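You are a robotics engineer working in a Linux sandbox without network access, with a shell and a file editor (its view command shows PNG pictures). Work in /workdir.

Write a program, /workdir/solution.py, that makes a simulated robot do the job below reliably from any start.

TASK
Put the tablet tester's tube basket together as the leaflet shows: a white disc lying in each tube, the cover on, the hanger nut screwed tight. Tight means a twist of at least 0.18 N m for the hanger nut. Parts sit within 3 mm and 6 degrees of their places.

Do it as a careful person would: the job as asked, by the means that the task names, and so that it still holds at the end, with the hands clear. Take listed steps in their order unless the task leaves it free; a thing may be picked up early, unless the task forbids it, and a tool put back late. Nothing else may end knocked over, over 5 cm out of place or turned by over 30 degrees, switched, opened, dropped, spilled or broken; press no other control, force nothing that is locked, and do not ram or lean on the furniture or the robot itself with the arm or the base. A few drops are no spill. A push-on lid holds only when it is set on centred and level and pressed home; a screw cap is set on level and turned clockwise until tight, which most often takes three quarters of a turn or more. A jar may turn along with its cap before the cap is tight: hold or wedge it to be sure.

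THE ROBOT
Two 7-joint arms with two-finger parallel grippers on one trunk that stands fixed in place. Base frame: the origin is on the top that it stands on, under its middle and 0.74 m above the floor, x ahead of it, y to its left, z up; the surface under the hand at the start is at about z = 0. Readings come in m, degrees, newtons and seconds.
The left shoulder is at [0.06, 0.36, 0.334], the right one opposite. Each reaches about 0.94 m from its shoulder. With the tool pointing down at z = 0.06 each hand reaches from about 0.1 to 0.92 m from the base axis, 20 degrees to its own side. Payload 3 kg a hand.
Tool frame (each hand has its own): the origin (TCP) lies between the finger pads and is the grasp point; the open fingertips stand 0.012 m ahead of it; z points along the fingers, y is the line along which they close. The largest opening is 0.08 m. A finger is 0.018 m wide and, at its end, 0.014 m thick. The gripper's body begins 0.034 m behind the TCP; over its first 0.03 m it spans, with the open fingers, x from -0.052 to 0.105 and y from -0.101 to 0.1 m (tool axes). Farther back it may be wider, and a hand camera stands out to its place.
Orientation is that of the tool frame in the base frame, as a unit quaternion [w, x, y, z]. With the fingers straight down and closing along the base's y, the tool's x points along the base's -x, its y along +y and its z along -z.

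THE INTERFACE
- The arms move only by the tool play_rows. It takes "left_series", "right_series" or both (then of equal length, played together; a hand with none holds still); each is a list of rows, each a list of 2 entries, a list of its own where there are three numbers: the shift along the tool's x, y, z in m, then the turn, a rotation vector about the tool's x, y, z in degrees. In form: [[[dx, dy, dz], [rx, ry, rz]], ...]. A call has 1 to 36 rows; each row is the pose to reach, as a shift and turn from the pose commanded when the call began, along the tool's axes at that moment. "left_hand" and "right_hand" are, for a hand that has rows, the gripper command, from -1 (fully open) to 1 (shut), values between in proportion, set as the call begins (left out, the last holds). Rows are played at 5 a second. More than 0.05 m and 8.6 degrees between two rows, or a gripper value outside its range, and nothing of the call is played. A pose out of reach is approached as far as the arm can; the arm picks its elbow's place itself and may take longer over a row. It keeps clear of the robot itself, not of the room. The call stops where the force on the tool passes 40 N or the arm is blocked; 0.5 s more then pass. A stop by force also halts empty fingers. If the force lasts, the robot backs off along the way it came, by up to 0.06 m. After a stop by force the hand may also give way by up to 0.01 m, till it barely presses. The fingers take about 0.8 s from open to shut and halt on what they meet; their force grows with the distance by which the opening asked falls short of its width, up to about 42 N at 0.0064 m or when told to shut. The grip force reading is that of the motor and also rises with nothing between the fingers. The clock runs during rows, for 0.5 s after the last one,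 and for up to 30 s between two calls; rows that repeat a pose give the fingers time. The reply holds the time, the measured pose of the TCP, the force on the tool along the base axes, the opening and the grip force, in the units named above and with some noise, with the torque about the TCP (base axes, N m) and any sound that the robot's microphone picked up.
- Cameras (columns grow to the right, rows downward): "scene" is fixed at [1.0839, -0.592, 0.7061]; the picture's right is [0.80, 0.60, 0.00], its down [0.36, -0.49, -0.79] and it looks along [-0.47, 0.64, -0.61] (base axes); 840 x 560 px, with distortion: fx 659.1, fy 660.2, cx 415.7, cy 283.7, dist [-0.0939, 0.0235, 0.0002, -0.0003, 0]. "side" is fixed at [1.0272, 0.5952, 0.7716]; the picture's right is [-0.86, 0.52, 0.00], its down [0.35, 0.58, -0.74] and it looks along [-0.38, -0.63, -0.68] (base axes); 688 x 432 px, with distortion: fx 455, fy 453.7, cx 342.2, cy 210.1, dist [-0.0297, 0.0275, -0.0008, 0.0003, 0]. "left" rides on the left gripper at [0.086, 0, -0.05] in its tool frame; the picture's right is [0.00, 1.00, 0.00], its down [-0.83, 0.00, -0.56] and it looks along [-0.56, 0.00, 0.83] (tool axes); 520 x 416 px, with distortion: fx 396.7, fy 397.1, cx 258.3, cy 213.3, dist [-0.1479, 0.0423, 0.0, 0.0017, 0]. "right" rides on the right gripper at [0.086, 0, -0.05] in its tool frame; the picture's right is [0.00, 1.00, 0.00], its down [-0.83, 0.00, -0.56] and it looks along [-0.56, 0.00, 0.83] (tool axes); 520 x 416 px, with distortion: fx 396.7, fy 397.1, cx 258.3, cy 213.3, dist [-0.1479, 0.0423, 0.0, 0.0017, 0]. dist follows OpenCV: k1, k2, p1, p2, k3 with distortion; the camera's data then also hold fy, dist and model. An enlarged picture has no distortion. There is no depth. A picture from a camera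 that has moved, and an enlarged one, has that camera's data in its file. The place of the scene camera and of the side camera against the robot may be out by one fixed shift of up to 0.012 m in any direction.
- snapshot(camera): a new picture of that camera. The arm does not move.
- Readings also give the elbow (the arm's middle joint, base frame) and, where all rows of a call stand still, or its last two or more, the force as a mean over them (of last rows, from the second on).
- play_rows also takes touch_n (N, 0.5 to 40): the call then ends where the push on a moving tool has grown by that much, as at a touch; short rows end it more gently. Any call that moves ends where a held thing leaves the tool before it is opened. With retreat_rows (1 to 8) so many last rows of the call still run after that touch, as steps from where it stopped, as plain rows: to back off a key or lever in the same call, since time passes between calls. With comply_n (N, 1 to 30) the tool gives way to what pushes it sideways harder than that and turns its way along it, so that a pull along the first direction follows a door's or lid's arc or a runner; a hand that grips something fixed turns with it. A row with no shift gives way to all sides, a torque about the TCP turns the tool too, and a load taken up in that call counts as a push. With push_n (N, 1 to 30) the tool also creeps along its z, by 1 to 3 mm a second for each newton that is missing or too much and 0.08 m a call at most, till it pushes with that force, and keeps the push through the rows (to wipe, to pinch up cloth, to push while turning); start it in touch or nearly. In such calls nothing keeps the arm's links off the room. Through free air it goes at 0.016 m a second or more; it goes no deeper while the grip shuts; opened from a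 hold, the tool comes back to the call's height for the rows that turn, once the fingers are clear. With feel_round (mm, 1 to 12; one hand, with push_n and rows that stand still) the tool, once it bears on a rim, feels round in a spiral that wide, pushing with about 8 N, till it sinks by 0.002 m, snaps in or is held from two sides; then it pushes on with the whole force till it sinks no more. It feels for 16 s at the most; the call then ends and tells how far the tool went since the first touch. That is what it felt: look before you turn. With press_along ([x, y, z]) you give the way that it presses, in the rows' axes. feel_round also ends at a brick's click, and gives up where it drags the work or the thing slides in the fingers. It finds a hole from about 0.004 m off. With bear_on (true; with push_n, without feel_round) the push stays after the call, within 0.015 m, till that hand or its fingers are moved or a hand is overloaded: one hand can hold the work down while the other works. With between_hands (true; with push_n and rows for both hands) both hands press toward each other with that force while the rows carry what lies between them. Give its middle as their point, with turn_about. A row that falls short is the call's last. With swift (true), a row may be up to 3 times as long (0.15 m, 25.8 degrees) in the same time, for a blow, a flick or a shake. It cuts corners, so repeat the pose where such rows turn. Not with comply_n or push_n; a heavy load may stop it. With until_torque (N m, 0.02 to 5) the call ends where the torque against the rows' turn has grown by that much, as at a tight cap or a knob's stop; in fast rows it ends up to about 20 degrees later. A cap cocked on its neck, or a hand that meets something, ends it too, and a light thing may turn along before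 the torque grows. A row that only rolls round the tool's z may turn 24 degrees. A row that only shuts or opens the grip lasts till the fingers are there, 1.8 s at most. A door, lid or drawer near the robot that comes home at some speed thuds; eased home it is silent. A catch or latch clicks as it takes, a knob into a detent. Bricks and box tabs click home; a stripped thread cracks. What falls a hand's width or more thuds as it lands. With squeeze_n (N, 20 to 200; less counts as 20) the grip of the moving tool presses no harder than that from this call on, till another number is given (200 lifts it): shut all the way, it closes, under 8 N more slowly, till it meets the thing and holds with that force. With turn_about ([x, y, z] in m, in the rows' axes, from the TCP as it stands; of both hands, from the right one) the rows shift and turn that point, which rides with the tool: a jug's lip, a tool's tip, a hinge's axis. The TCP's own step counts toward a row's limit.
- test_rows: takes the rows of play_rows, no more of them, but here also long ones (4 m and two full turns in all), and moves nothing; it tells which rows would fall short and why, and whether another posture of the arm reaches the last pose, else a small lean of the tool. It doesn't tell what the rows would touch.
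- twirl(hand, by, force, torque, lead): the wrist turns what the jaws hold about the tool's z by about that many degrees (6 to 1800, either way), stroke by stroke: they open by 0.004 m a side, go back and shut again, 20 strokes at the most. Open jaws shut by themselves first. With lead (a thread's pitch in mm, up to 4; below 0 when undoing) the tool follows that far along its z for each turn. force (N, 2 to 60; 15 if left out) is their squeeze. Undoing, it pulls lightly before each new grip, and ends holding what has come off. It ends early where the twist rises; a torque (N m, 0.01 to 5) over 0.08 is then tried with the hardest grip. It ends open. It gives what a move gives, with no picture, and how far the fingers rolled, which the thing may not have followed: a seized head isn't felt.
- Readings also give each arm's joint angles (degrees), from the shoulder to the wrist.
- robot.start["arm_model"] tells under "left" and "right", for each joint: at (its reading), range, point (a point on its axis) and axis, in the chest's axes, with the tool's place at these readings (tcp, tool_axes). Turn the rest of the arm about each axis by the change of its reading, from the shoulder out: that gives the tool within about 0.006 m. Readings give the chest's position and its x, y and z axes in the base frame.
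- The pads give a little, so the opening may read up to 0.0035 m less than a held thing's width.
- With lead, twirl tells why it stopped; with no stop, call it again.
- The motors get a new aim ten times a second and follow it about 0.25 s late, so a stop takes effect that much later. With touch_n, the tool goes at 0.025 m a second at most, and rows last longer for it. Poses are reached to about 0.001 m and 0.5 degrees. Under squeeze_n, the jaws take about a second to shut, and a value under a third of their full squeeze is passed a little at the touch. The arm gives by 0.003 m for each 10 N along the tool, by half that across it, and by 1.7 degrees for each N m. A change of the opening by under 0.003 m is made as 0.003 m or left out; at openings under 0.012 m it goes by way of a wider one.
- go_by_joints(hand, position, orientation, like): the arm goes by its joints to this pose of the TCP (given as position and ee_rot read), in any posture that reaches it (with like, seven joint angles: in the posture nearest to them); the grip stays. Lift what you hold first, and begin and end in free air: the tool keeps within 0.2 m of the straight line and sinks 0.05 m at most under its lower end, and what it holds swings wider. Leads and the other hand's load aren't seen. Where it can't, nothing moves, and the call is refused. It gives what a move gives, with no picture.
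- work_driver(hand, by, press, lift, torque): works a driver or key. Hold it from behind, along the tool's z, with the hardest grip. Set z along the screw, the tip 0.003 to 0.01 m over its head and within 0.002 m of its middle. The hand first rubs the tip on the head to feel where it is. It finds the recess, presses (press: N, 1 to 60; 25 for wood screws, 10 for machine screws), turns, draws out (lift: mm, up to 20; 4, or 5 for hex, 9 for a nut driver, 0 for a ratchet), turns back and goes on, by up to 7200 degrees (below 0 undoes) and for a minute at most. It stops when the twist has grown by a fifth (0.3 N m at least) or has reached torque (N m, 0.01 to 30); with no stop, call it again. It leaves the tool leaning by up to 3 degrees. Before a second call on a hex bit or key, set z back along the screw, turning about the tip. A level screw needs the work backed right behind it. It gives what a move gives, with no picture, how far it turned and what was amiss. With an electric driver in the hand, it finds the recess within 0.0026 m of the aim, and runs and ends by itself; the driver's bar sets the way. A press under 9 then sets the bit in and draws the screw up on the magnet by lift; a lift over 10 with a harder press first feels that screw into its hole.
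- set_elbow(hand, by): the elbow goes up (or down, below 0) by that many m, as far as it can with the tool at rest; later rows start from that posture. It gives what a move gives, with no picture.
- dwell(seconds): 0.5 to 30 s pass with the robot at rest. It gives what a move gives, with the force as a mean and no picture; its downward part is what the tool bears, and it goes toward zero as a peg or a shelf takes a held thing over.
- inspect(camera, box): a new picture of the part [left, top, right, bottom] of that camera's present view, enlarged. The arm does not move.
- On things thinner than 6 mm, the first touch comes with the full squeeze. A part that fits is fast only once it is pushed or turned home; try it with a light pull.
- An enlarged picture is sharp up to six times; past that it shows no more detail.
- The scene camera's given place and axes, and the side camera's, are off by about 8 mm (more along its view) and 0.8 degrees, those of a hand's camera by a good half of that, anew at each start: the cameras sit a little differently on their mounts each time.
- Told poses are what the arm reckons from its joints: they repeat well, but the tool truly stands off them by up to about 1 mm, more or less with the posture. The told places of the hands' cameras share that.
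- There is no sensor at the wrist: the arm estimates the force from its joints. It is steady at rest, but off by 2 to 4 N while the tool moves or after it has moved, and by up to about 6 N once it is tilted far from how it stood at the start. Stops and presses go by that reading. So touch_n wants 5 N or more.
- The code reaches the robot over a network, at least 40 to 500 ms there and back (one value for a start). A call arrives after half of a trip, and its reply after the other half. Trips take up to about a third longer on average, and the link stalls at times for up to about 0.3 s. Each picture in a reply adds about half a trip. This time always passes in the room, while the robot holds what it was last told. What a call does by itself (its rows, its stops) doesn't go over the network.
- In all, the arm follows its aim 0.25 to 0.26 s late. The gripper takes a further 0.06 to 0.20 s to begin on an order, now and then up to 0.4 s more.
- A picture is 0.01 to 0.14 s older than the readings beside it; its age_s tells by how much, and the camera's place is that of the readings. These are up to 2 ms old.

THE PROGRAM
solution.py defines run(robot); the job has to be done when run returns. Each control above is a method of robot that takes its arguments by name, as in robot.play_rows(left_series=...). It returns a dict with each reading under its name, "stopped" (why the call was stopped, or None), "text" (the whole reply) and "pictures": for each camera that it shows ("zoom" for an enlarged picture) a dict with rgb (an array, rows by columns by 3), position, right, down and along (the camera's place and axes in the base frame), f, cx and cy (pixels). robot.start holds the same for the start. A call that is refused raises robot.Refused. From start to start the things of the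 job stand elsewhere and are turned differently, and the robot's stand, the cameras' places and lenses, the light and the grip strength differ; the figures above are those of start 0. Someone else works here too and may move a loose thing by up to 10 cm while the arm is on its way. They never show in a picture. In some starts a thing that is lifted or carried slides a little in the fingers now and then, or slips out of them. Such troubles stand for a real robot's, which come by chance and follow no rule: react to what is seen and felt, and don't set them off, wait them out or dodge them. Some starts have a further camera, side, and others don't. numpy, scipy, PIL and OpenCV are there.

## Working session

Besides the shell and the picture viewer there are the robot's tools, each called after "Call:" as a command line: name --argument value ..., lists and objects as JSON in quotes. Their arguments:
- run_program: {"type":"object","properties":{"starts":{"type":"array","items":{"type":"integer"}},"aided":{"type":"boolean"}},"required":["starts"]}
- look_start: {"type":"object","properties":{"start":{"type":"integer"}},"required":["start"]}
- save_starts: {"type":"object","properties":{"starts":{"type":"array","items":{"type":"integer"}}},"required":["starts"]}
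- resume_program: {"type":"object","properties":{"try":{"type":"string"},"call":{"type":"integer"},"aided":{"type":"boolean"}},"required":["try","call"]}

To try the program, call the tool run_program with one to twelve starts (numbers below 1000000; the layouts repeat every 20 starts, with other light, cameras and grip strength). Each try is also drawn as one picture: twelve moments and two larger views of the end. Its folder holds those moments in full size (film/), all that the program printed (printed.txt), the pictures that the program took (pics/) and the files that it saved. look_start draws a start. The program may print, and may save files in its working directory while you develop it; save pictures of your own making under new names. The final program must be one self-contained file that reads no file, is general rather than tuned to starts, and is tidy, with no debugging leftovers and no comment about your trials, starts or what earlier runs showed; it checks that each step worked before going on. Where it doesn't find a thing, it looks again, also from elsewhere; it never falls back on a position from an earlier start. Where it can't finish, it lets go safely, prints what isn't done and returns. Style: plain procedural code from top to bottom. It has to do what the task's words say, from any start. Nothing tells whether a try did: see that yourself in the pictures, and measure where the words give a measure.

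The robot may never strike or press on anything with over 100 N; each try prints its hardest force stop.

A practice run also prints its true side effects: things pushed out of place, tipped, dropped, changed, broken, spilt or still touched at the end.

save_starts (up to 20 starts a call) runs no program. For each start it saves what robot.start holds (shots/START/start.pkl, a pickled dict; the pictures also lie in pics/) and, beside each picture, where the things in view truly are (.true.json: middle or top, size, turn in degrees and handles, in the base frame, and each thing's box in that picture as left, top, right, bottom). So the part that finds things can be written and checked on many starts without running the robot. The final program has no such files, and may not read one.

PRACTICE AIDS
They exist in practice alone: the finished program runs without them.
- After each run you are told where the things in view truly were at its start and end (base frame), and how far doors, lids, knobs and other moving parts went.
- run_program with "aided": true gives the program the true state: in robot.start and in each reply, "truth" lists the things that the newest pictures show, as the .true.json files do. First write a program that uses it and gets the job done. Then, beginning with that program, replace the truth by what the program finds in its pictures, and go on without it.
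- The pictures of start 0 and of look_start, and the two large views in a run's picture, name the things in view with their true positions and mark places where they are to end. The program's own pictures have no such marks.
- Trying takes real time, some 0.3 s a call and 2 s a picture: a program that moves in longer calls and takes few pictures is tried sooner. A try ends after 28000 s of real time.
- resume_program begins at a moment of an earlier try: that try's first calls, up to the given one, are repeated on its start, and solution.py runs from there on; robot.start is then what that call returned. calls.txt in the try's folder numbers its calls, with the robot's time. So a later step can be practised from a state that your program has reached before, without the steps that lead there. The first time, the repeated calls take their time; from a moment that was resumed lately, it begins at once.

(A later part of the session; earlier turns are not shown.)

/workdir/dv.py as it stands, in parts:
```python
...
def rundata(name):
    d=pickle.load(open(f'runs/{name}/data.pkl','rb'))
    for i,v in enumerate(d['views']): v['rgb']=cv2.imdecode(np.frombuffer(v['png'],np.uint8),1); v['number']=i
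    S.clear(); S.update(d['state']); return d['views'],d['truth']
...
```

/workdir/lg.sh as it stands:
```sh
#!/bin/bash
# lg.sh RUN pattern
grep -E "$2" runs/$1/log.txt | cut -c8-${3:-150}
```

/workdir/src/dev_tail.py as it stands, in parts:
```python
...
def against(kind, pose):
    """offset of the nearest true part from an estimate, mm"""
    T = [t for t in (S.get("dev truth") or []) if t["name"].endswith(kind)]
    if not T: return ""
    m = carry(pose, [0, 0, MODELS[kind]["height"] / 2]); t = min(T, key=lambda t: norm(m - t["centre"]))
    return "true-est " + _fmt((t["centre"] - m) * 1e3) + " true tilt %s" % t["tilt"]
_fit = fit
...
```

Call:
resume_program --try "017_start45" --call 411 --aided true

```text
start 45: the program ran to its end; ended at 748 s after 29 calls; force stops 0; side effects: none; picture: runs/022_start45/film.png
truly, at the start (base frame, m): basket base middle [0.579, -0.011, 0.063], turned 7.0 degrees; basket spacer middle [0.656, 0.009, 0.027], turned -165.0 degrees; basket guide plate middle [0.684, 0.175, 0.019], turned 138.0 degrees; basket tube middle [0.703, -0.26, 0.048], turned 16.0 degrees; basket disc middle [0.598, 0.356, 0.014], turned -89.0 degrees; basket tube middle [0.664, -0.116, 0.048], turned 90.0 degrees; basket disc middle [0.646, 0.08, 0.014], turned -53.0 degrees; basket tube middle [0.461, -0.031, 0.048], turned -18.0 degrees; basket disc middle [0.72, 0.3, 0.014], turned 145.0 degrees; basket tube middle [0.462, -0.32, 0.048], turned 98.0 degrees; basket disc middle [0.63, 0.27, 0.014], turned -86.0 degrees; basket tube middle [0.564, -0.106, 0.048], turned -62.0 degrees; basket disc middle [0.503, 0.082, 0.014], turned 101.0 degrees; basket tube middle [0.704, 0.043, 0.048], turned -136.0 degrees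; basket disc middle [0.488, 0.38, 0.014], turned -146.0 degrees; basket cover middle [0.464, 0.267, 0.016], turned 67.0 degrees
truly, at the end (base frame, m): basket base middle [0.581, -0.01, 0.063], turned 7.0 degrees; basket spacer middle [0.581, -0.01, 0.04], turned -112.0 degrees; basket guide plate middle [0.581, -0.01, 0.068], turned 127.0 degrees; basket tube middle [0.6, -0.035, 0.054], turned 68.0 degrees; basket disc middle [0.562, 0.014, 0.02], turned -94.0 degrees; basket tube middle [0.612, -0.007, 0.054], turned 68.0 degrees; basket disc middle [0.593, 0.017, 0.02], turned -46.0 degrees; basket tube middle [0.593, 0.018, 0.054], turned 35.0 degrees; basket disc middle [0.569, -0.039, 0.02], turned 153.0 degrees; basket tube middle [0.55, -0.015, 0.054], turned 91.0 degrees; basket disc middle [0.612, -0.007, 0.02], turned -108.0 degrees; basket tube middle [0.562, 0.014, 0.054], turned -100.0 degrees; basket disc middle [0.55, -0.015, 0.02], turned 122.0 degrees; basket tube middle [0.569, -0.039, 0.054], turned -143.0 degrees; basket disc middle [0.6, -0.035, 0.02], turned -141.0 degrees; basket cover middle [0.581, -0.011, 0.1], turned 74.0 degrees
^^^^^^^^^^^^^^^^^^^^^^^^^^^^^^^^^^^^^^^^^^^^^^^^^^^^^^^^^^^^
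  File "solution.py", line 963, in move
    raise Trouble(f"the {hand} arm {'was stopped' if stopped else 'fell short'} on its way")
<run_path>.Trouble: the right arm fell short on its way
```

```bash
cd /workdir && ./lg.sh 022_start45 "stroke|reply|free|nut on|basket |check|line" 530 | sed -E 's/\.00//g; s/^c[0-9]+ //; s/([0-9]\.[0-9])0/\1/g; s/true tilt//g; s/true-est//g' | cut -c1-450 | head -30; python3 - <<'EOF'
from dv import *
V,T=rundata('022_start45')
for v in V: print(v['read']['right_joint angles'], v['read']['right_elbow'])
EOF
```

```text
v-1 stroke False 143.99 [580.1 -11.1 126.2] [-3.8 -3.2 18.8] -0.06 24.8
v0 basket 0.65 change [0.56 0.44 0.11 0.01 0 0.2]
v0 nut on post 0.97 -0.02 rise 5.35  [-0.18 0.27 0.61]  0  [-0.16 0.27 -0.04]  0 [8 -29] [0.6 0.2 1.1]
v0 stroke False 252.02 [581.2 -11 125.9] [-4.4 -2.3 19.8] -0.12 25.2
v1 basket 0.68 change [1.03 0.58 0.04 0.01 0.01 0.12]
v1 nut on post 0.97 0.85 rise 4.76  [-0.58 0.12 0.16]  0  [-0.64 0.13 -0.08]  0 [8 78] [0.1 -0.6 -0.5]
v1 stroke False 263.98 [581.6 -11.2 124.8] [-5 -5.6 21.6] 0 24.4
v2 basket 0.69 change [1.44 0.46 -0.14 -0 0.02 0.23]
v2 nut on post 0.94 0.07 rise 3.98  [0.08 0.16 0.09]  0  [-0.06 0.23 0.06]  0 [8 173] [-0.5 -0.4 0.5]
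v2 stroke False 263.92 [582.3 -12.4 123.9] [-1.2 -5.4 18.6] -0.13 24.8
"solution.py", line 2000, in run
"solution.py", line 2009, in _run
"solution.py", line 1777, in screw_tight
"solution.py", line 1755, in grip_nut_anew
"solution.py", line 963, in move
[-7.0, 38.3, 44.2, 108.5, -35.2, 47.9, -154.9] [0.3081, -0.332, 0.545]
[-5.6, 37.7, 42.7, 108.7, -34.3, 47.3, -155.2] [0.3061, -0.3281, 0.547]
[-4.7, 37.1, 41.6, 108.8, -33.0, 47.0, -156.3] [0.3037, -0.325, 0.549]
```

```bash
cd /workdir && wc -l src/*.py && cat src/70_build.py
```

```text
    94 src/00_head.py
    95 src/10_models.py
   227 src/20_fit.py
    36 src/30_calib.py
   316 src/35_detect.py
   251 src/40_arm.py
    94 src/50_look.py
   381 src/60_handle.py
   291 src/70_build.py
   161 src/90_run.py
    58 src/dev_tail.py
    25 src/p2.py
    41 src/p3.py
    13 src/p4.py
    43 src/probe_lib.py
    10 src/resume_dev.py
  2136 total


# ---------------------------------------------------------------- putting the basket together

# The heights of a part's foot over the base's at which its aim is checked on the way down.
CHECK_HEIGHTS = {"spacer": (128, 112), "plate": (128, 112), "tube": (128, 90, 60), "disc": (128, 88),
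                 "cover": (128, 112), "nut": (128, 112)}
BEARING = 20.0       # N, with which the basket is held down while its nut is turned
TWIST = 0.3          # N m, well over the 0.18 that make the nut tight


def basket_points():
    circle = 47 * MM * heading(30.0 * np.arange(12))
    heights = (0.05, 0.085) if has("tube") else (0.005, 0.055) if has("plate") else (0.005, 0.015)
    return carry(S["basket"], np.r_[circle + heights[0] * UP, circle + heights[1] * UP, [0.11 * UP]])


def bulk_as_solids(kind):
    """Solids that take in all that a part may hide."""
    sizes = [] if kind == "tube" else bulk_of(kind)
    return [(0.0, 0.0, foot - MM, top + MM, radius + 1.5 * MM, (), 0.0) for radius, foot, top in sizes]


def see_basket(views, screens=()):
    """Find the basket again; it stands loose on the mat."""
    start = level(S["basket"], S["basket"][2, 3])
    pose, support = fit(basket_model(), start, views, 2.5 * MM, stiffness(3 * MM, 0.5 * MM, 0.1, 2.0), screens)
    log("basket", support, "change", difference(pose, start) * [1e3, 1e3, 1e3, 57.3, 57.3, 57.3])  # dev
    if support < 0.35:
        raise Trouble("the basket is not where it was")
    S["basket"] = pose


def see_seat(kind, number, view, screens):
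    """Where the part has to enter. The plate and the tubes have some play, so their own edges decide."""
    host = {"tube": ("plate", 0), "disc": ("tube", number)}.get(kind)
    if host is None:
        return S["basket"] @ seat_of(kind, number)
    start = S["basket"] @ seat_of(*host)
    model = TUBE_MOUTH if kind == "disc" else MODELS["plate"]
    pose, support = fit(model, start, [view], 0.9 * MM, stiffness(0.7 * MM, 0.1 * MM, 0.05, 1.0), screens)
    log("seat", support, "change", difference(pose, start) * [1e3, 1e3, 1e3, 57.3, 57.3, 57.3])  # dev
    return (pose if support > 0.3 else start) @ invert(seat_of(*host)) @ seat_of(kind, number)


def basket_cylinders():
    """What the fingers have to keep clear of inside the basket."""
    found = [(S["basket"], 5 * MM, 0.0, 107 * MM)] + [(S["basket"] @ frame(rod), 3 * MM, 0.0, 66 * MM) for rod in RODS]
    return found + [(S["basket"] @ seat_of(kind, number), *size) for kind, number in S["fitted"] for size in bulk_of(kind)]


def tool_over(seat, in_hand, spin, rise):
    """The tool pose that has the held part so far over its seat, with the tool turned by spin against the seat."""
    straight = swing(in_hand[:3, 2], -UP)
    rotation = seat[:3, :3] @ posture(spin) @ straight
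    return frame(carry(seat, rise * UP) - rotation @ in_hand[:3, 3], rotation)


def spin_for_plate(in_hand, near):
    """The tool's turn against the seat, nearest to this one, at which the plate's small holes are over the rods."""
    return near - wrap(bearing((tool_over(np.eye(4), in_hand, near, 0.0) @ in_hand)[:3, 0]), 120.0)


def lowest_rise(hand, seat, spin, cylinders):
    """How far over its seat the part is when the hand can go no lower, or None where it can't get near."""
    held = S["held"][hand]
    opening = GRIPS[held["kind"]][0] + 7 * MM
    least = {"spacer": 20.0, "disc": 70.0}.get(held["kind"], 0.0)
    for rise in (least + np.arange(0.0, 14.0, 0.5)) * MM:
        if min(hand_room(tool_over(seat, held["in hand"], spin, rise), opening, cylinders)) > 0:
            return rise
    return None


def plan_entry(hand, kind, number):
    """The turn of the tool that lets the part be taken lowest."""
    seat, in_hand = S["basket"] @ seat_of(kind, number), S["held"][hand]["in hand"]
    cylinders, options = basket_cylinders() + obstacles(basket=False), []
    spins = [spin_for_plate(in_hand, near) for near in (0, 120, 240)] if kind == "plate" else range(0, 360, 15)
    for spin in spins:
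        tools = [tool_over(seat, in_hand, spin, (height - SEAT_HEIGHTS[kind]) * MM) for height in (140.0, 85.0)]
        rise = lowest_rise(hand, seat, spin, cylinders) if all(arm_fits(hand, tool) for tool in tools) else None
        if rise is not None:
            pads = hand_room(tool_over(seat, in_hand, spin, rise), GRIPS[kind][0] + 7 * MM, cylinders)[0]
            options.append((rise / MM + effort_to(hand, tools[0]) - min(pads, 4 * MM) / MM, spin))
    if not options:
        raise Trouble(f"the {hand} hand can't get over the basket")
    return min(options)[1]


def aim(hand, kind, number, spin, heights):
    """Bring the held part down to just over its entry, steering by the camera. Gives its seat and the tool's turn."""
    held, seat = S["held"][hand], None
    for stage, rise in enumerate((np.array(heights) - SEAT_HEIGHTS[kind]) * MM):
        if stage:
            move(hand, tool_over(seat, held["in hand"], spin, rise), pace=0.5, touch_n=8.0)
        for _ in range(3):
            view = look_at(hand, np.r_[basket_points(), held_points(hand)], 3 * MM)
            see_held(hand, view)
            screens = [(bulk_as_solids(kind), view["tool"] @ held["in hand"])]
            see_basket([view], screens)
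            seat = see_seat(kind, number, view, screens)
            spin = spin_for_plate(held["in hand"], spin) if kind == "plate" else spin
            tool = tool_over(seat, held["in hand"], spin, rise)
            miss = difference(view["tool"] @ held["in hand"], tool @ held["in hand"])
            log("aim", kind, number, rise * 1e3, "miss", miss * [1e3, 1e3, 1e3, 57.3, 57.3, 57.3], "yaw", angles_of(hand, tool)[0])  # dev
            move(hand, tool, pace=0.5)
            if norm(miss[:2]) < 1.5 * MM and norm(miss[3:]) < np.radians(1.5):
                break
    return seat, spin


def enter(hand, kind, number, spin, heights):
    """Lower the held part into its place, as far as the fingers can follow it. Where it catches, aim again."""
    for _ in range(4):
        seat, spin = aim(hand, kind, number, spin, heights)
        in_hand, rise = S["held"][hand]["in hand"], lowest_rise(hand, seat, spin, basket_cylinders())
        if rise is None:
            raise Trouble(f"the {kind} sits badly in the fingers")
        short = lower(hand, tool_over(seat, in_hand, spin, rise + 0.3 * MM))
        log("enter", kind, number, "rise", rise * 1e3, "short", short * 1e3, S["now"][hand + "_ft_force"])  # dev
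        check_grip(hand)
        if short < (9.0 if kind == "nut" else 1.8) * MM:
            return
        heights = heights[-1:]
        move(hand, tool_over(seat, in_hand, spin, (heights[0] - SEAT_HEIGHTS[kind]) * MM), pace=0.4)
    raise Trouble(f"the {kind} catches on its way in")


def holes_show(view, pose):
    """How clearly the picture has the five dark holes of a disc in this pose."""
    steps = np.arange(-40, 41) * 0.25 * MM
    face = np.stack(np.broadcast_arrays(steps[None, :], steps[:, None], MODELS["disc"]["height"]), axis=-1)
    patch = sample(colours_of(view)[..., 1], project(view, carry(pose, face))[0])
    dark = 1.0 - cv2.GaussianBlur(patch, (0, 0), 1.5) / (cv2.GaussianBlur(patch, (0, 0), 7.0) + 0.02)
    holes = np.array([np.r_[AXIS, 24.0 * heading(spin + 90.0 * np.arange(4))] for spin in range(0, 90, 5)])[..., :2]
    shifts = np.stack(np.meshgrid(np.arange(32, 49), np.arange(32, 49)), axis=-1).reshape(-1, 1, 1, 2)
    return float(sample(dark, holes + shifts).min(axis=2).max())


def view_from_above(hand, place, turned):
    """A picture of the basket from straight over a place, with the hand turned by about so much from how it is."""
    yaw = angles_of(hand, S["aim"][hand])[0] + turned
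    for more in (0, 30, -30, 60, -60, 90, -90, 135, -135, 180):
        tool = viewpoint(hand, place, yaw + more, 18.0, 0.30, 16.0)
        if arm_fits(hand, tool):
            travel(hand, tool)
            return look_at(hand, basket_points(), 3 * MM)
    raise Trouble(f"the {hand} hand can't look into the tubes")


def disc_in_basket(hand, number):
    """Where a tube's disc is: at its bottom, in its mouth, or (None) not there."""
    for turned in (0.0, 50.0):
        view = view_from_above(hand, (S["basket"] @ seat_of("disc", number))[:3, 3], turned)
        see_basket([view])
        poses = [shifted(S["basket"] @ seat_of("disc", number), rise * MM * UP) for rise in (0, 66, 71, 76)]
        clearness = [holes_show(view, pose) for pose in poses]
        log("holes", number, clearness)  # dev
        if max(clearness) > 0.2:
            return poses[int(np.argmax(clearness))]
    return None


def part_in_basket(hand, kind, number):
    """Where a part is in the basket: in its seat, caught somewhere above it, or (None) not there."""
    if kind == "disc":
        return disc_in_basket(hand, number)
    model = TUBE_MOUTH if kind == "tube" else MODELS[kind]
    rises = np.arange(0.0, {"spacer": 62.0, "plate": 26.0, "tube": 18.0}.get(kind, 14.0), 4.0) * MM
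    for again in (False, True):
        seat = S["basket"] @ seat_of(kind, number)
        points = np.r_[basket_points(), carry(shifted(seat, rises[-1] * UP), part_points(kind))]
        if again:
            views = views_round(hand, carry(seat, MODELS[kind]["height"] * UP), points, 2)
        elif norm((S["aim"][hand] - seat)[:2, 3]) < 0.03:
            move(hand, lifted(hand, S["aim"][hand], TRAVEL + 0.02 * (kind == "nut")))
            views = [look_at(hand, points, 3 * MM)]
        else:
            continue
        for view in views:
            see_basket([view], [(bulk_as_solids(kind), seat)])
            seat = S["basket"] @ seat_of(kind, number)
            pose, support = best_fit(model, [shifted(seat, rise * UP) for rise in rises], [view], 2.0 * MM,
                                     stiffness(0.7 * MM, 2 * MM, 0.1 if kind == "tube" else 1.0, 1.5), 0.35 * MM)
            log("check", kind, number, support, difference(pose, seat) * [1e3, 1e3, 1e3, 57.3, 57.3, 57.3], against(kind, seat))  # dev
            if support > 0.52:
                return pose
    return None


def is_home(kind, number, pose):
    return pose is not None and pose[2, 3] - (S["basket"] @ seat_of(kind, number))[2, 3] < 2.5 * MM


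def put_in(hand, kind, number):
    """Put the held part in its place. Where it sticks after it is let go, take it again and begin anew."""
    spin, heights = plan_entry(hand, kind, number), CHECK_HEIGHTS[kind]
    over = lambda height: tool_over(S["basket"] @ seat_of(kind, number), S["held"][hand]["in hand"], spin,
                                    (height - SEAT_HEIGHTS[kind]) * MM)
    travel(hand, over(heights[0]))
    for _ in range(3):
        enter(hand, kind, number, spin, heights)
        if kind == "nut":
            checkpoint()  # dev
            return screw_tight(hand)
        tool, released = S["aim"][hand], S["tool"][hand] @ S["held"][hand]["in hand"]
        let_go(hand, 7 * MM)
        pose = part_in_basket(hand, kind, number)
        if is_home(kind, number, pose):
            return
        if pose is None:
            raise Trouble(f"the {kind} is not in the basket")
        tool = shifted(tool, (pose[:3, 3] - released[:3, 3]) * [1, 1, 0] + max(pose[2, 3] - released[2, 3], -3 * MM) * UP)
        travel(hand, shifted(tool, 0.03 * UP))
        lower(hand, tool)
        close_on(hand, kind, pose)
        heights = heights[-1:]
        move(hand, shifted(S["aim"][hand], (over(heights[0])[2, 3] - tool[2, 3]) * UP), pace=0.4)
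    raise Trouble(f"the {kind} does not go home")


def stroke(hand, degrees, step):
    """Turn the gripped nut clockwise, bearing down on it so that the basket can't turn along.
    Gives whether the twist ended the stroke."""
    start = S["aim"][hand]
    poses = [start @ frame([0, 0, 0], turn(UP, angle)) for angle in np.r_[0.0, 0.0, np.arange(step, degrees + 0.1, step)]]
    stopped = play(hand, poses, push_n=BEARING, until_torque=TWIST)
    log("stroke", bool(stopped), angles_of(hand, start)[0] - angles_of(hand, S["tool"][hand])[0], S["tool"][hand][:3, 3] * 1e3, S["now"][hand + "_ft_force"], S["now"][hand + "_wrist_torque"][2], opening_of(hand) * 1e3)  # dev
    S["aim"][hand] = shifted(S["tool"][hand], -ARM_GIVE * S["now"][hand + "_ft_force"])
    play(hand, [S["tool"][hand]] * 3)
    check_grip(hand)
    return stopped is not None and "torque" in stopped


def stroke_range(hand):
    """The tool's yaws between which it can turn the nut, the greater first."""
    place = S["aim"][hand][:3, 3]
    middle = azimuth(hand, place) - 45.0 * SIDE[hand]
    runs = [[]]
    for yaw in middle + np.arange(132.0, -133.0, -12.0):
        tool = frame(place, posture(yaw))
        if hand_room(tool, 0.04, obstacles(basket=False))[1] > 5 * MM and arm_fits(hand, tool):
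            runs[-1].append(yaw)
        else:
            runs.append([])
    best = max(runs, key=len)
    if len(best) < 4:
        raise Trouble(f"the {hand} hand has no room to turn the nut")
    return best[0], best[-1]


def grip_nut_anew(hand, axis, yaw):
    """Let go of the nut on its post, turn back and grip it again. The tool keeps to one axis, so that the jaws centre
    the loose basket on it. Gives how far the nut is over its seat."""
    grip_height = GRIPS["nut"][1] - GRIPS["nut"][2] + TIP
    height = (S["tool"][hand] @ S["held"][hand]["in hand"])[2, 3]
    set_fingers(hand, GRIPS["nut"][0] + 12 * MM)
    S["held"][hand] = None
    over_nut = lambda rise: frame(np.r_[axis, height + grip_height + rise], posture(yaw))
    move(hand, frame(over_nut(4 * MM)[:3, 3], S["aim"][hand][:3, :3]))
    move(hand, over_nut(4 * MM), pace=1.3)
    pose, S["basket"][:2, 3] = frame(np.r_[axis, height]), axis
    view = look_at(hand, np.r_[basket_points(), carry(pose, part_points("nut"))], 3 * MM)
    see_basket([view], [(bulk_as_solids("nut"), pose)])
    poses = [frame(np.r_[S["basket"][:2, 3], height + rise * MM]) for rise in (0, -3, 3)]
    pose, support = best_fit(MODELS["nut"], poses, [view], 2.0 * MM, stiffness(0.3 * MM, 2 * MM, 0.2, 1.0), 0.35 * MM)
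    log("nut on post", support, (pose[2, 3] - height) * 1e3, "rise", (pose[2, 3] - S["basket"][2, 3]) * 1e3 - 98, against("nut", pose), against("base", S["basket"]), [t["yaw"] for t in S.get("dev truth") or [] if t["name"][-3:] in ("ase", "nut")], S["now"][hand + "_ft_force"])  # dev
    if support < 0.5:
        raise Trouble("the nut is not on its post")
    height = pose[2, 3]
    move(hand, over_nut(0.0), pace=0.4, touch_n=8.0)
    close_on(hand, "nut", pose, HARD_SQUEEZE)
    return height - (S["basket"] @ seat_of("nut", 0))[2, 3]


def screw_tight(hand):
    """Screw down the nut, which the hand holds on the post, until two strokes running have ended at the twist."""
    (first, last), axis = stroke_range(hand), S["aim"][hand][:2, 3]
    set_fingers(hand, 0.0, squeeze_n=HARD_SQUEEZE)
    tight = stroke(hand, angles_of(hand, S["aim"][hand])[0] - last, 12.0)
    for _ in range(int(4000 / (first - last))):
        rise = grip_nut_anew(hand, axis, first)
        if tight and stroke(hand, 45.0, 3.0):
            let_go(hand)
            if rise > 1.5 * MM:
                raise Trouble("the nut jams above its seat")
            return
        tight = stroke(hand, angles_of(hand, S["aim"][hand])[0] - last, 12.0)
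    let_go(hand)
    raise Trouble("the nut does not get tight")
```

```bash
cd /workdir && cat src/40_arm.py
```

```text
# ---------------------------------------------------------------- the arms: reach, room and moves

TIP = 12.0 * MM          # how far the fingertips stand ahead of the TCP
TRAVEL = 0.145           # what travels at this height clears everything on the mat
ARM_GIVE = np.array([0.15, 0.15, 0.3]) * MM  # for each newton, with the fingers down
FINGERS_DOWN = np.diag([-1.0, 1.0, -1.0])


def posture(yaw, pitch=0.0, roll=0.0):
    """The tool's orientation. A pitch above zero leans it so that the camera is on the upper side."""
    return Rotation.from_euler("ZYX", [yaw, pitch, roll], degrees=True).as_matrix() @ FINGERS_DOWN


def azimuth(hand, place):
    return bearing(place - S["arm"][hand]["point"][0])


def angles_of(hand, tool):
    """Yaw, pitch and roll of a tool pose, with the yaw counted the way that the wrist can turn."""
    yaw, pitch, roll = Rotation.from_matrix(tool[:3, :3] @ FINGERS_DOWN).as_euler("ZYX", degrees=True)
    middle = azimuth(hand, tool[:3, 3]) - 45.0 * SIDE[hand]
    return np.array([middle + wrap(yaw - middle), pitch, roll])


def arm_chain(hand, joints):
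    """The tool's pose, and a point on each joint's axis with that axis, at these joint angles."""
    arm, moved, points, axes = S["arm"][hand], np.eye(4), [], []
    for point, axis, angle in zip(arm["point"], arm["axis"], np.radians(joints - arm["at"])):
        points.append(carry(moved, point))
        axes.append(moved[:3, :3] @ axis)
        step = cv2.Rodrigues(axis * angle)[0]
        moved = moved @ frame(point - step @ point, step)
    return moved @ arm["tool"], np.array(points), np.array(axes)


def solve_arm(hand, tool):
    """Joint angles and joint places for a tool pose, or None where the arm would come near a limit."""
    swivel = -SIDE[hand] * azimuth(hand, tool[:3, 3])
    joints = np.array([swivel, 15.0, 0.0, 105.0, 0.0, 65.0, swivel + SIDE[hand] * angles_of(hand, tool)[0]])
    for _ in range(25):
        reached, points, axes = arm_chain(hand, joints)
        miss = np.r_[tool[:3, 3] - reached[:3, 3], 0.3 * cv2.Rodrigues(tool[:3, :3] @ reached[:3, :3].T)[0].ravel()]
        if norm(miss) < 1.0 * MM:
            low, high = [-120, -60, -90, 34, -100, -15, -195], [120, 85, 90, 165, 100, 160, 105]
            return (joints, points) if np.all((joints > low) & (joints < high)) else None
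        change = np.c_[np.cross(axes, reached[:3, 3] - points), 0.3 * axes].T * [1, 1, 0.3, 1, 1, 1, 1]
        step = np.degrees(change.T @ np.linalg.solve(change @ change.T + 2e-4 * np.eye(6), miss))
        joints = joints + step * [1, 1, 0.3, 1, 1, 1, 1] * min(1.0, 25.0 / np.abs(step).max())
    return None


def block(xs, ys, zs, spacing):
    """Points on the faces of a box, all given in mm."""
    lines = [np.linspace(a, b, int(np.ceil((b - a) / spacing)) + 1) for a, b in (xs, ys, zs)]
    points = np.stack(np.meshgrid(*lines), axis=-1).reshape(-1, 3)
    return points[((points == points.min(axis=0)) | (points == points.max(axis=0))).any(axis=1)] * MM


PAD = block((-9, 9), (0, 14), (-6, 12), 3.6)
FINGER = np.concatenate([block((-10, 10), (0, 14 + 0.65 * min(17, -6 - z)), (z, z), 5) for z in (-12, -18, -24, -30)])
PALM = np.concatenate(
    [block((-19, 19), (-101, 101), (-50, -34), 9), block((-31, 31), (-101, 101), (-105, -58), 13),
     block((-52, -28), (-18, 18), (-86, -49), 9), block((30, 85), (-12, 12), (-90, -72), 12),
     block((-13, 13), (-16, 16), (-13, 13), 9) @ turn([0, 1, 0], -34.0).T + np.array([96.5, 0, -67]) * MM]
    + [50 * MM * heading(20.0 * np.arange(18)) - z * UP for z in np.arange(0.11, 0.27, 0.02)])


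def hand_points(opening):
    """Points on the hand in its tool frame, and the gap that each is to keep from other things."""
    finger = np.concatenate([PAD, FINGER]) + [0.0, opening / 2, 0.0]
    gaps = np.r_[np.full(len(PAD), 0.8 * MM), np.full(len(FINGER), 2.0 * MM)]
    return np.concatenate([finger, finger * [1, -1, 1], PALM]), np.r_[gaps, gaps, np.full(len(PALM), 5.0 * MM)]


def part_points(kind):
    """Points on a part's surface, in its own frame."""
    radius, height = MODELS[kind]["radius"], MODELS[kind]["height"]
    rims = {"nut": [(radius, 0.0), (radius, 14 * MM), (9 * MM, 35 * MM), (2 * MM, height)],
            "plate": [(radius, 0.0), (radius, 6 * MM), (11 * MM, height)],
            "cover": [(radius, 0.0), (9 * MM, height)]}.get(kind, [(radius, z) for z in np.linspace(0, height, 5)])
    return np.concatenate([r * heading(15.0 * np.arange(24)) + z * UP for r, z in rims])


def bulk_of(kind):
    """Cylinders (radius, foot, top) that enclose a part."""
    radius, height = MODELS[kind]["radius"], MODELS[kind]["height"]
    return {"plate": [(radius, 0.0, 6 * MM), (11 * MM, 0.0, height)], "cover": [(radius, 0.0, 2 * MM), (9 * MM, 0.0, height)],
            "nut": [(radius, 0.0, 14 * MM), (9.5 * MM, 0.0, height)]}.get(kind, [(radius, 0.0, height)])


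def obstacles(but=None, basket=True):
    """The cylinders (pose, radius, foot, top) to keep clear of: pegs, loose parts and the basket."""
    found = [(frame(peg), 10 * MM, 0.0, MAT_TOP + 11 * MM) for peg in S["pegs"]]
    found += [(part["pose"], *size) for part in S["parts"] if part is not but for size in bulk_of(part["kind"])]
    if basket and "basket" in S:
        top = 86 * MM if has("tube") else 56 * MM if has("plate") else 14 * MM
        middle = (13 * MM, 143 * MM) if has("nut") else (11 * MM, 109 * MM) if has("plate") else (8 * MM, 109 * MM)
        found += [(S["basket"], 48 * MM, 0.0, top), (S["basket"], middle[0], 0.0, middle[1])]
        found += [(S["basket"] @ frame(rod), 6 * MM, 0.0, 66 * MM) for rod in RODS]
    return found


def outside(*excess):
    """The distance from a solid, given how far points lie beyond each of its bounds."""
    excess = np.stack(excess)
    return np.linalg.norm(np.maximum(excess, 0.0), axis=0) + np.minimum(excess.max(axis=0), 0.0)


def room_at(points, cylinders, floor=True):
    """How far each point is from the table, the mat, the leaflet and the cylinders."""
    width, height, lean = LEAFLET
    board = carry(invert(S["leaflet"] @ frame([0, 0, 0], turn([0, 1, 0], -lean))), points)
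    room = outside(board[:, 0] - 2 * MM, np.abs(board[:, 1]) - width / 2 - 5 * MM, board[:, 2] - height - 15 * MM)
    if floor:
        room = np.minimum(np.minimum(room, points[:, 2]), outside(beyond_mat(points), points[:, 2] - MAT_TOP))
    low, high = points.min(axis=0) - 0.13, points.max(axis=0) + 0.13
    for pose, radius, foot, top in cylinders:
        if np.all((pose[:3, 3] > low) & (pose[:3, 3] < high)):
            local = (points - pose[:3, 3]) @ pose[:3, :3]
            height = np.abs(local[:, 2] - (foot + top) / 2) - (top - foot) / 2
            room = np.minimum(room, outside(np.hypot(local[:, 0], local[:, 1]) - radius, height))
    return room


def hand_room(tool, opening, cylinders):
    """The room that the pads have to spare, and the room that the rest of the hand has."""
    points, gaps = hand_points(opening)
    spare = room_at(carry(tool, points), cylinders) - gaps
    return float(spare[gaps < MM].min()), float(spare[gaps > MM].min())


def arm_fits(hand, tool):
    """Whether the arm reaches a tool pose, with its wrist and forearm clear of the things on the table."""
    solved = solve_arm(hand, tool)
    if solved is None:
        return False
    elbow, wrist = solved[1][3], solved[1][4]
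    links = np.concatenate([np.linspace(elbow, wrist, 8), np.linspace(wrist, carry(tool, -0.207 * UP), 3)])
    return room_at(links, obstacles()).min() > 0.085


def path_between(hand, start, end, pace=1.0):
    """Poses along the straight way between two tool poses, easing in and out; pace 1 is the arm's usual speed."""
    a, b = angles_of(hand, start), angles_of(hand, end)
    count = int(max(1, np.ceil(max(norm(end[:3, 3] - start[:3, 3]) / 0.032, norm(b - a) / 6.0) / pace)))
    shares = np.linspace(0.0, 1.0, count + 1)[1:]
    shares = 0.45 * shares + 0.55 * shares ** 2 * (3 - 2 * shares)
    return [frame(start[:3, 3] + s * (end[:3, 3] - start[:3, 3]), posture(*(a + s * (b - a)))) for s in shares]


def note(reading):
    """Keep a reply's readings."""
    S["now"] = reading
    for hand in HANDS:
        w, x, y, z = reading[hand + "_ee_rot"]
        S["tool"][hand] = frame(reading[hand + "_position"], Rotation.from_quat([x, y, z, w]).as_matrix())
    return reading


def opening_of(hand):
    return float(S["now"][hand + "_grip_width"])


def play(hand, poses, **options):
    """Play tool poses as rows. Gives the reason for a stop, or None.
    Rows count from the commanded pose, which isn't told, and the tool comes to rest a little off it each time. So the
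    commanded pose is reckoned along, and drawn part of the way towards each reading."""
    while poses:
        count = len(poses) if len(poses) <= 36 else 28
        steps = [invert(S["aim"][hand]) @ pose for pose in poses[:count]]
        rows = [[step[:3, 3].tolist(), Rotation.from_matrix(step[:3, :3]).as_rotvec(degrees=True).tolist()]
                for step in steps]
        stopped = note(S["robot"].play_rows(**{hand + "_series": rows}, **options))["stopped"]
        miss = difference(S["tool"][hand], poses[count - 1])
        arrived = not stopped and norm(miss[:3]) < 2.5 * MM and norm(miss[3:]) < 0.02
        S["aim"][hand] = nudged(poses[count - 1], 0.35 * miss) if arrived else S["tool"][hand]
        if stopped:
            log("stopped", hand, stopped[:130], S["now"][hand + "_ft_force"])  # dev
            return stopped
        poses = poses[count:]
    return None


def move(hand, *tools, pace=1.0, **options):
    """Go through these tool poses in straight lines, and come to rest at the last."""
    poses, start = [], S["aim"][hand]
    for tool in tools:
        poses += path_between(hand, start, tool, pace) + [tool]
        start = tool
    stopped = play(hand, poses, **options)
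    miss = difference(S["tool"][hand], tools[-1])
    if stopped or norm(miss[:3]) > 6 * MM or norm(miss[3:]) > 0.05:
        raise Trouble(f"the {hand} arm {'was stopped' if stopped else 'fell short'} on its way")


def lower(hand, tool, force=7.0):
    """Go slowly to a tool pose below, but no farther than the first touch. Gives how much higher the tool stays."""
    play(hand, path_between(hand, S["aim"][hand], tool, 0.3) + [tool], touch_n=force)
    return S["tool"][hand][2, 3] - tool[2, 3]


def set_fingers(hand, opening, **options):
    command = float(np.clip(1.0 - opening / 0.04, -1.0, 1.0))
    play(hand, [S["aim"][hand]] * 2, **{hand + "_hand": command}, **options)


def moving_points(hand):
    """Points on the hand and on what it holds, in its tool frame."""
    points = hand_points(opening_of(hand))[0][::3]
    held = S["held"][hand]
    return points if held is None else np.concatenate([points, carry(held["in hand"], part_points(held["kind"]))])


def lifted(hand, tool, height):
    """The tool pose, raised until nothing of the hand or its load is lower than the height."""
    return shifted(tool, max(0.0, height - carry(tool, moving_points(hand))[:, 2].min()) * UP)


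def route(hand, end):
    """Waypoints to a tool pose that lead up, across in free air and down, or None."""
    start, points = S["aim"][hand], moving_points(hand)
    for height, via_x in ((TRAVEL, None), (TRAVEL + 0.02, 0.53), (TRAVEL + 0.06, None), (0.24, 0.53), (0.32, 0.56)):
        up, over = lifted(hand, start, height), lifted(hand, end, height)
        ways = [up, over]
        if via_x:
            yaw, y = (angles_of(hand, up)[0] + angles_of(hand, over)[0]) / 2, (up[1, 3] + over[1, 3]) / 2
            ways.insert(1, lifted(hand, frame([via_x, y, 0.0], posture(yaw)), height))
        across = [pose for a, b in zip(ways, ways[1:]) for pose in path_between(hand, a, b)]
        if (all(room_at(carry(pose, points), obstacles()).min() > 12 * MM for pose in across)
                and all(arm_fits(hand, pose) for pose in across[::-2])):
            ways = [start] + ways + [end]
            return [b for a, b in zip(ways, ways[1:]) if norm(difference(a, b)) > 1e-4] or [end]
    return None


def park(hand):
    """Take a hand out to its own side, clear of the work."""
    if S["tool"][hand][1, 3] * SIDE[hand] < 0.56 or S["tool"][hand][2, 3] < 0.28:
        travel(hand, frame([0.40, 0.60 * SIDE[hand], 0.32], posture(0.0)), alone=False)


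def travel(hand, end, alone=True, **options):
    """Go to a tool pose by way of free air, with the other hand out of the way."""
    if alone:
        park(HANDS[hand == "left"])
    ways = route(hand, end)
    if ways is None:
        raise Trouble(f"the {hand} arm has no clear way")
    move(hand, *ways, pace=1.0 if S["held"][hand] is None else 0.8, **options)
```

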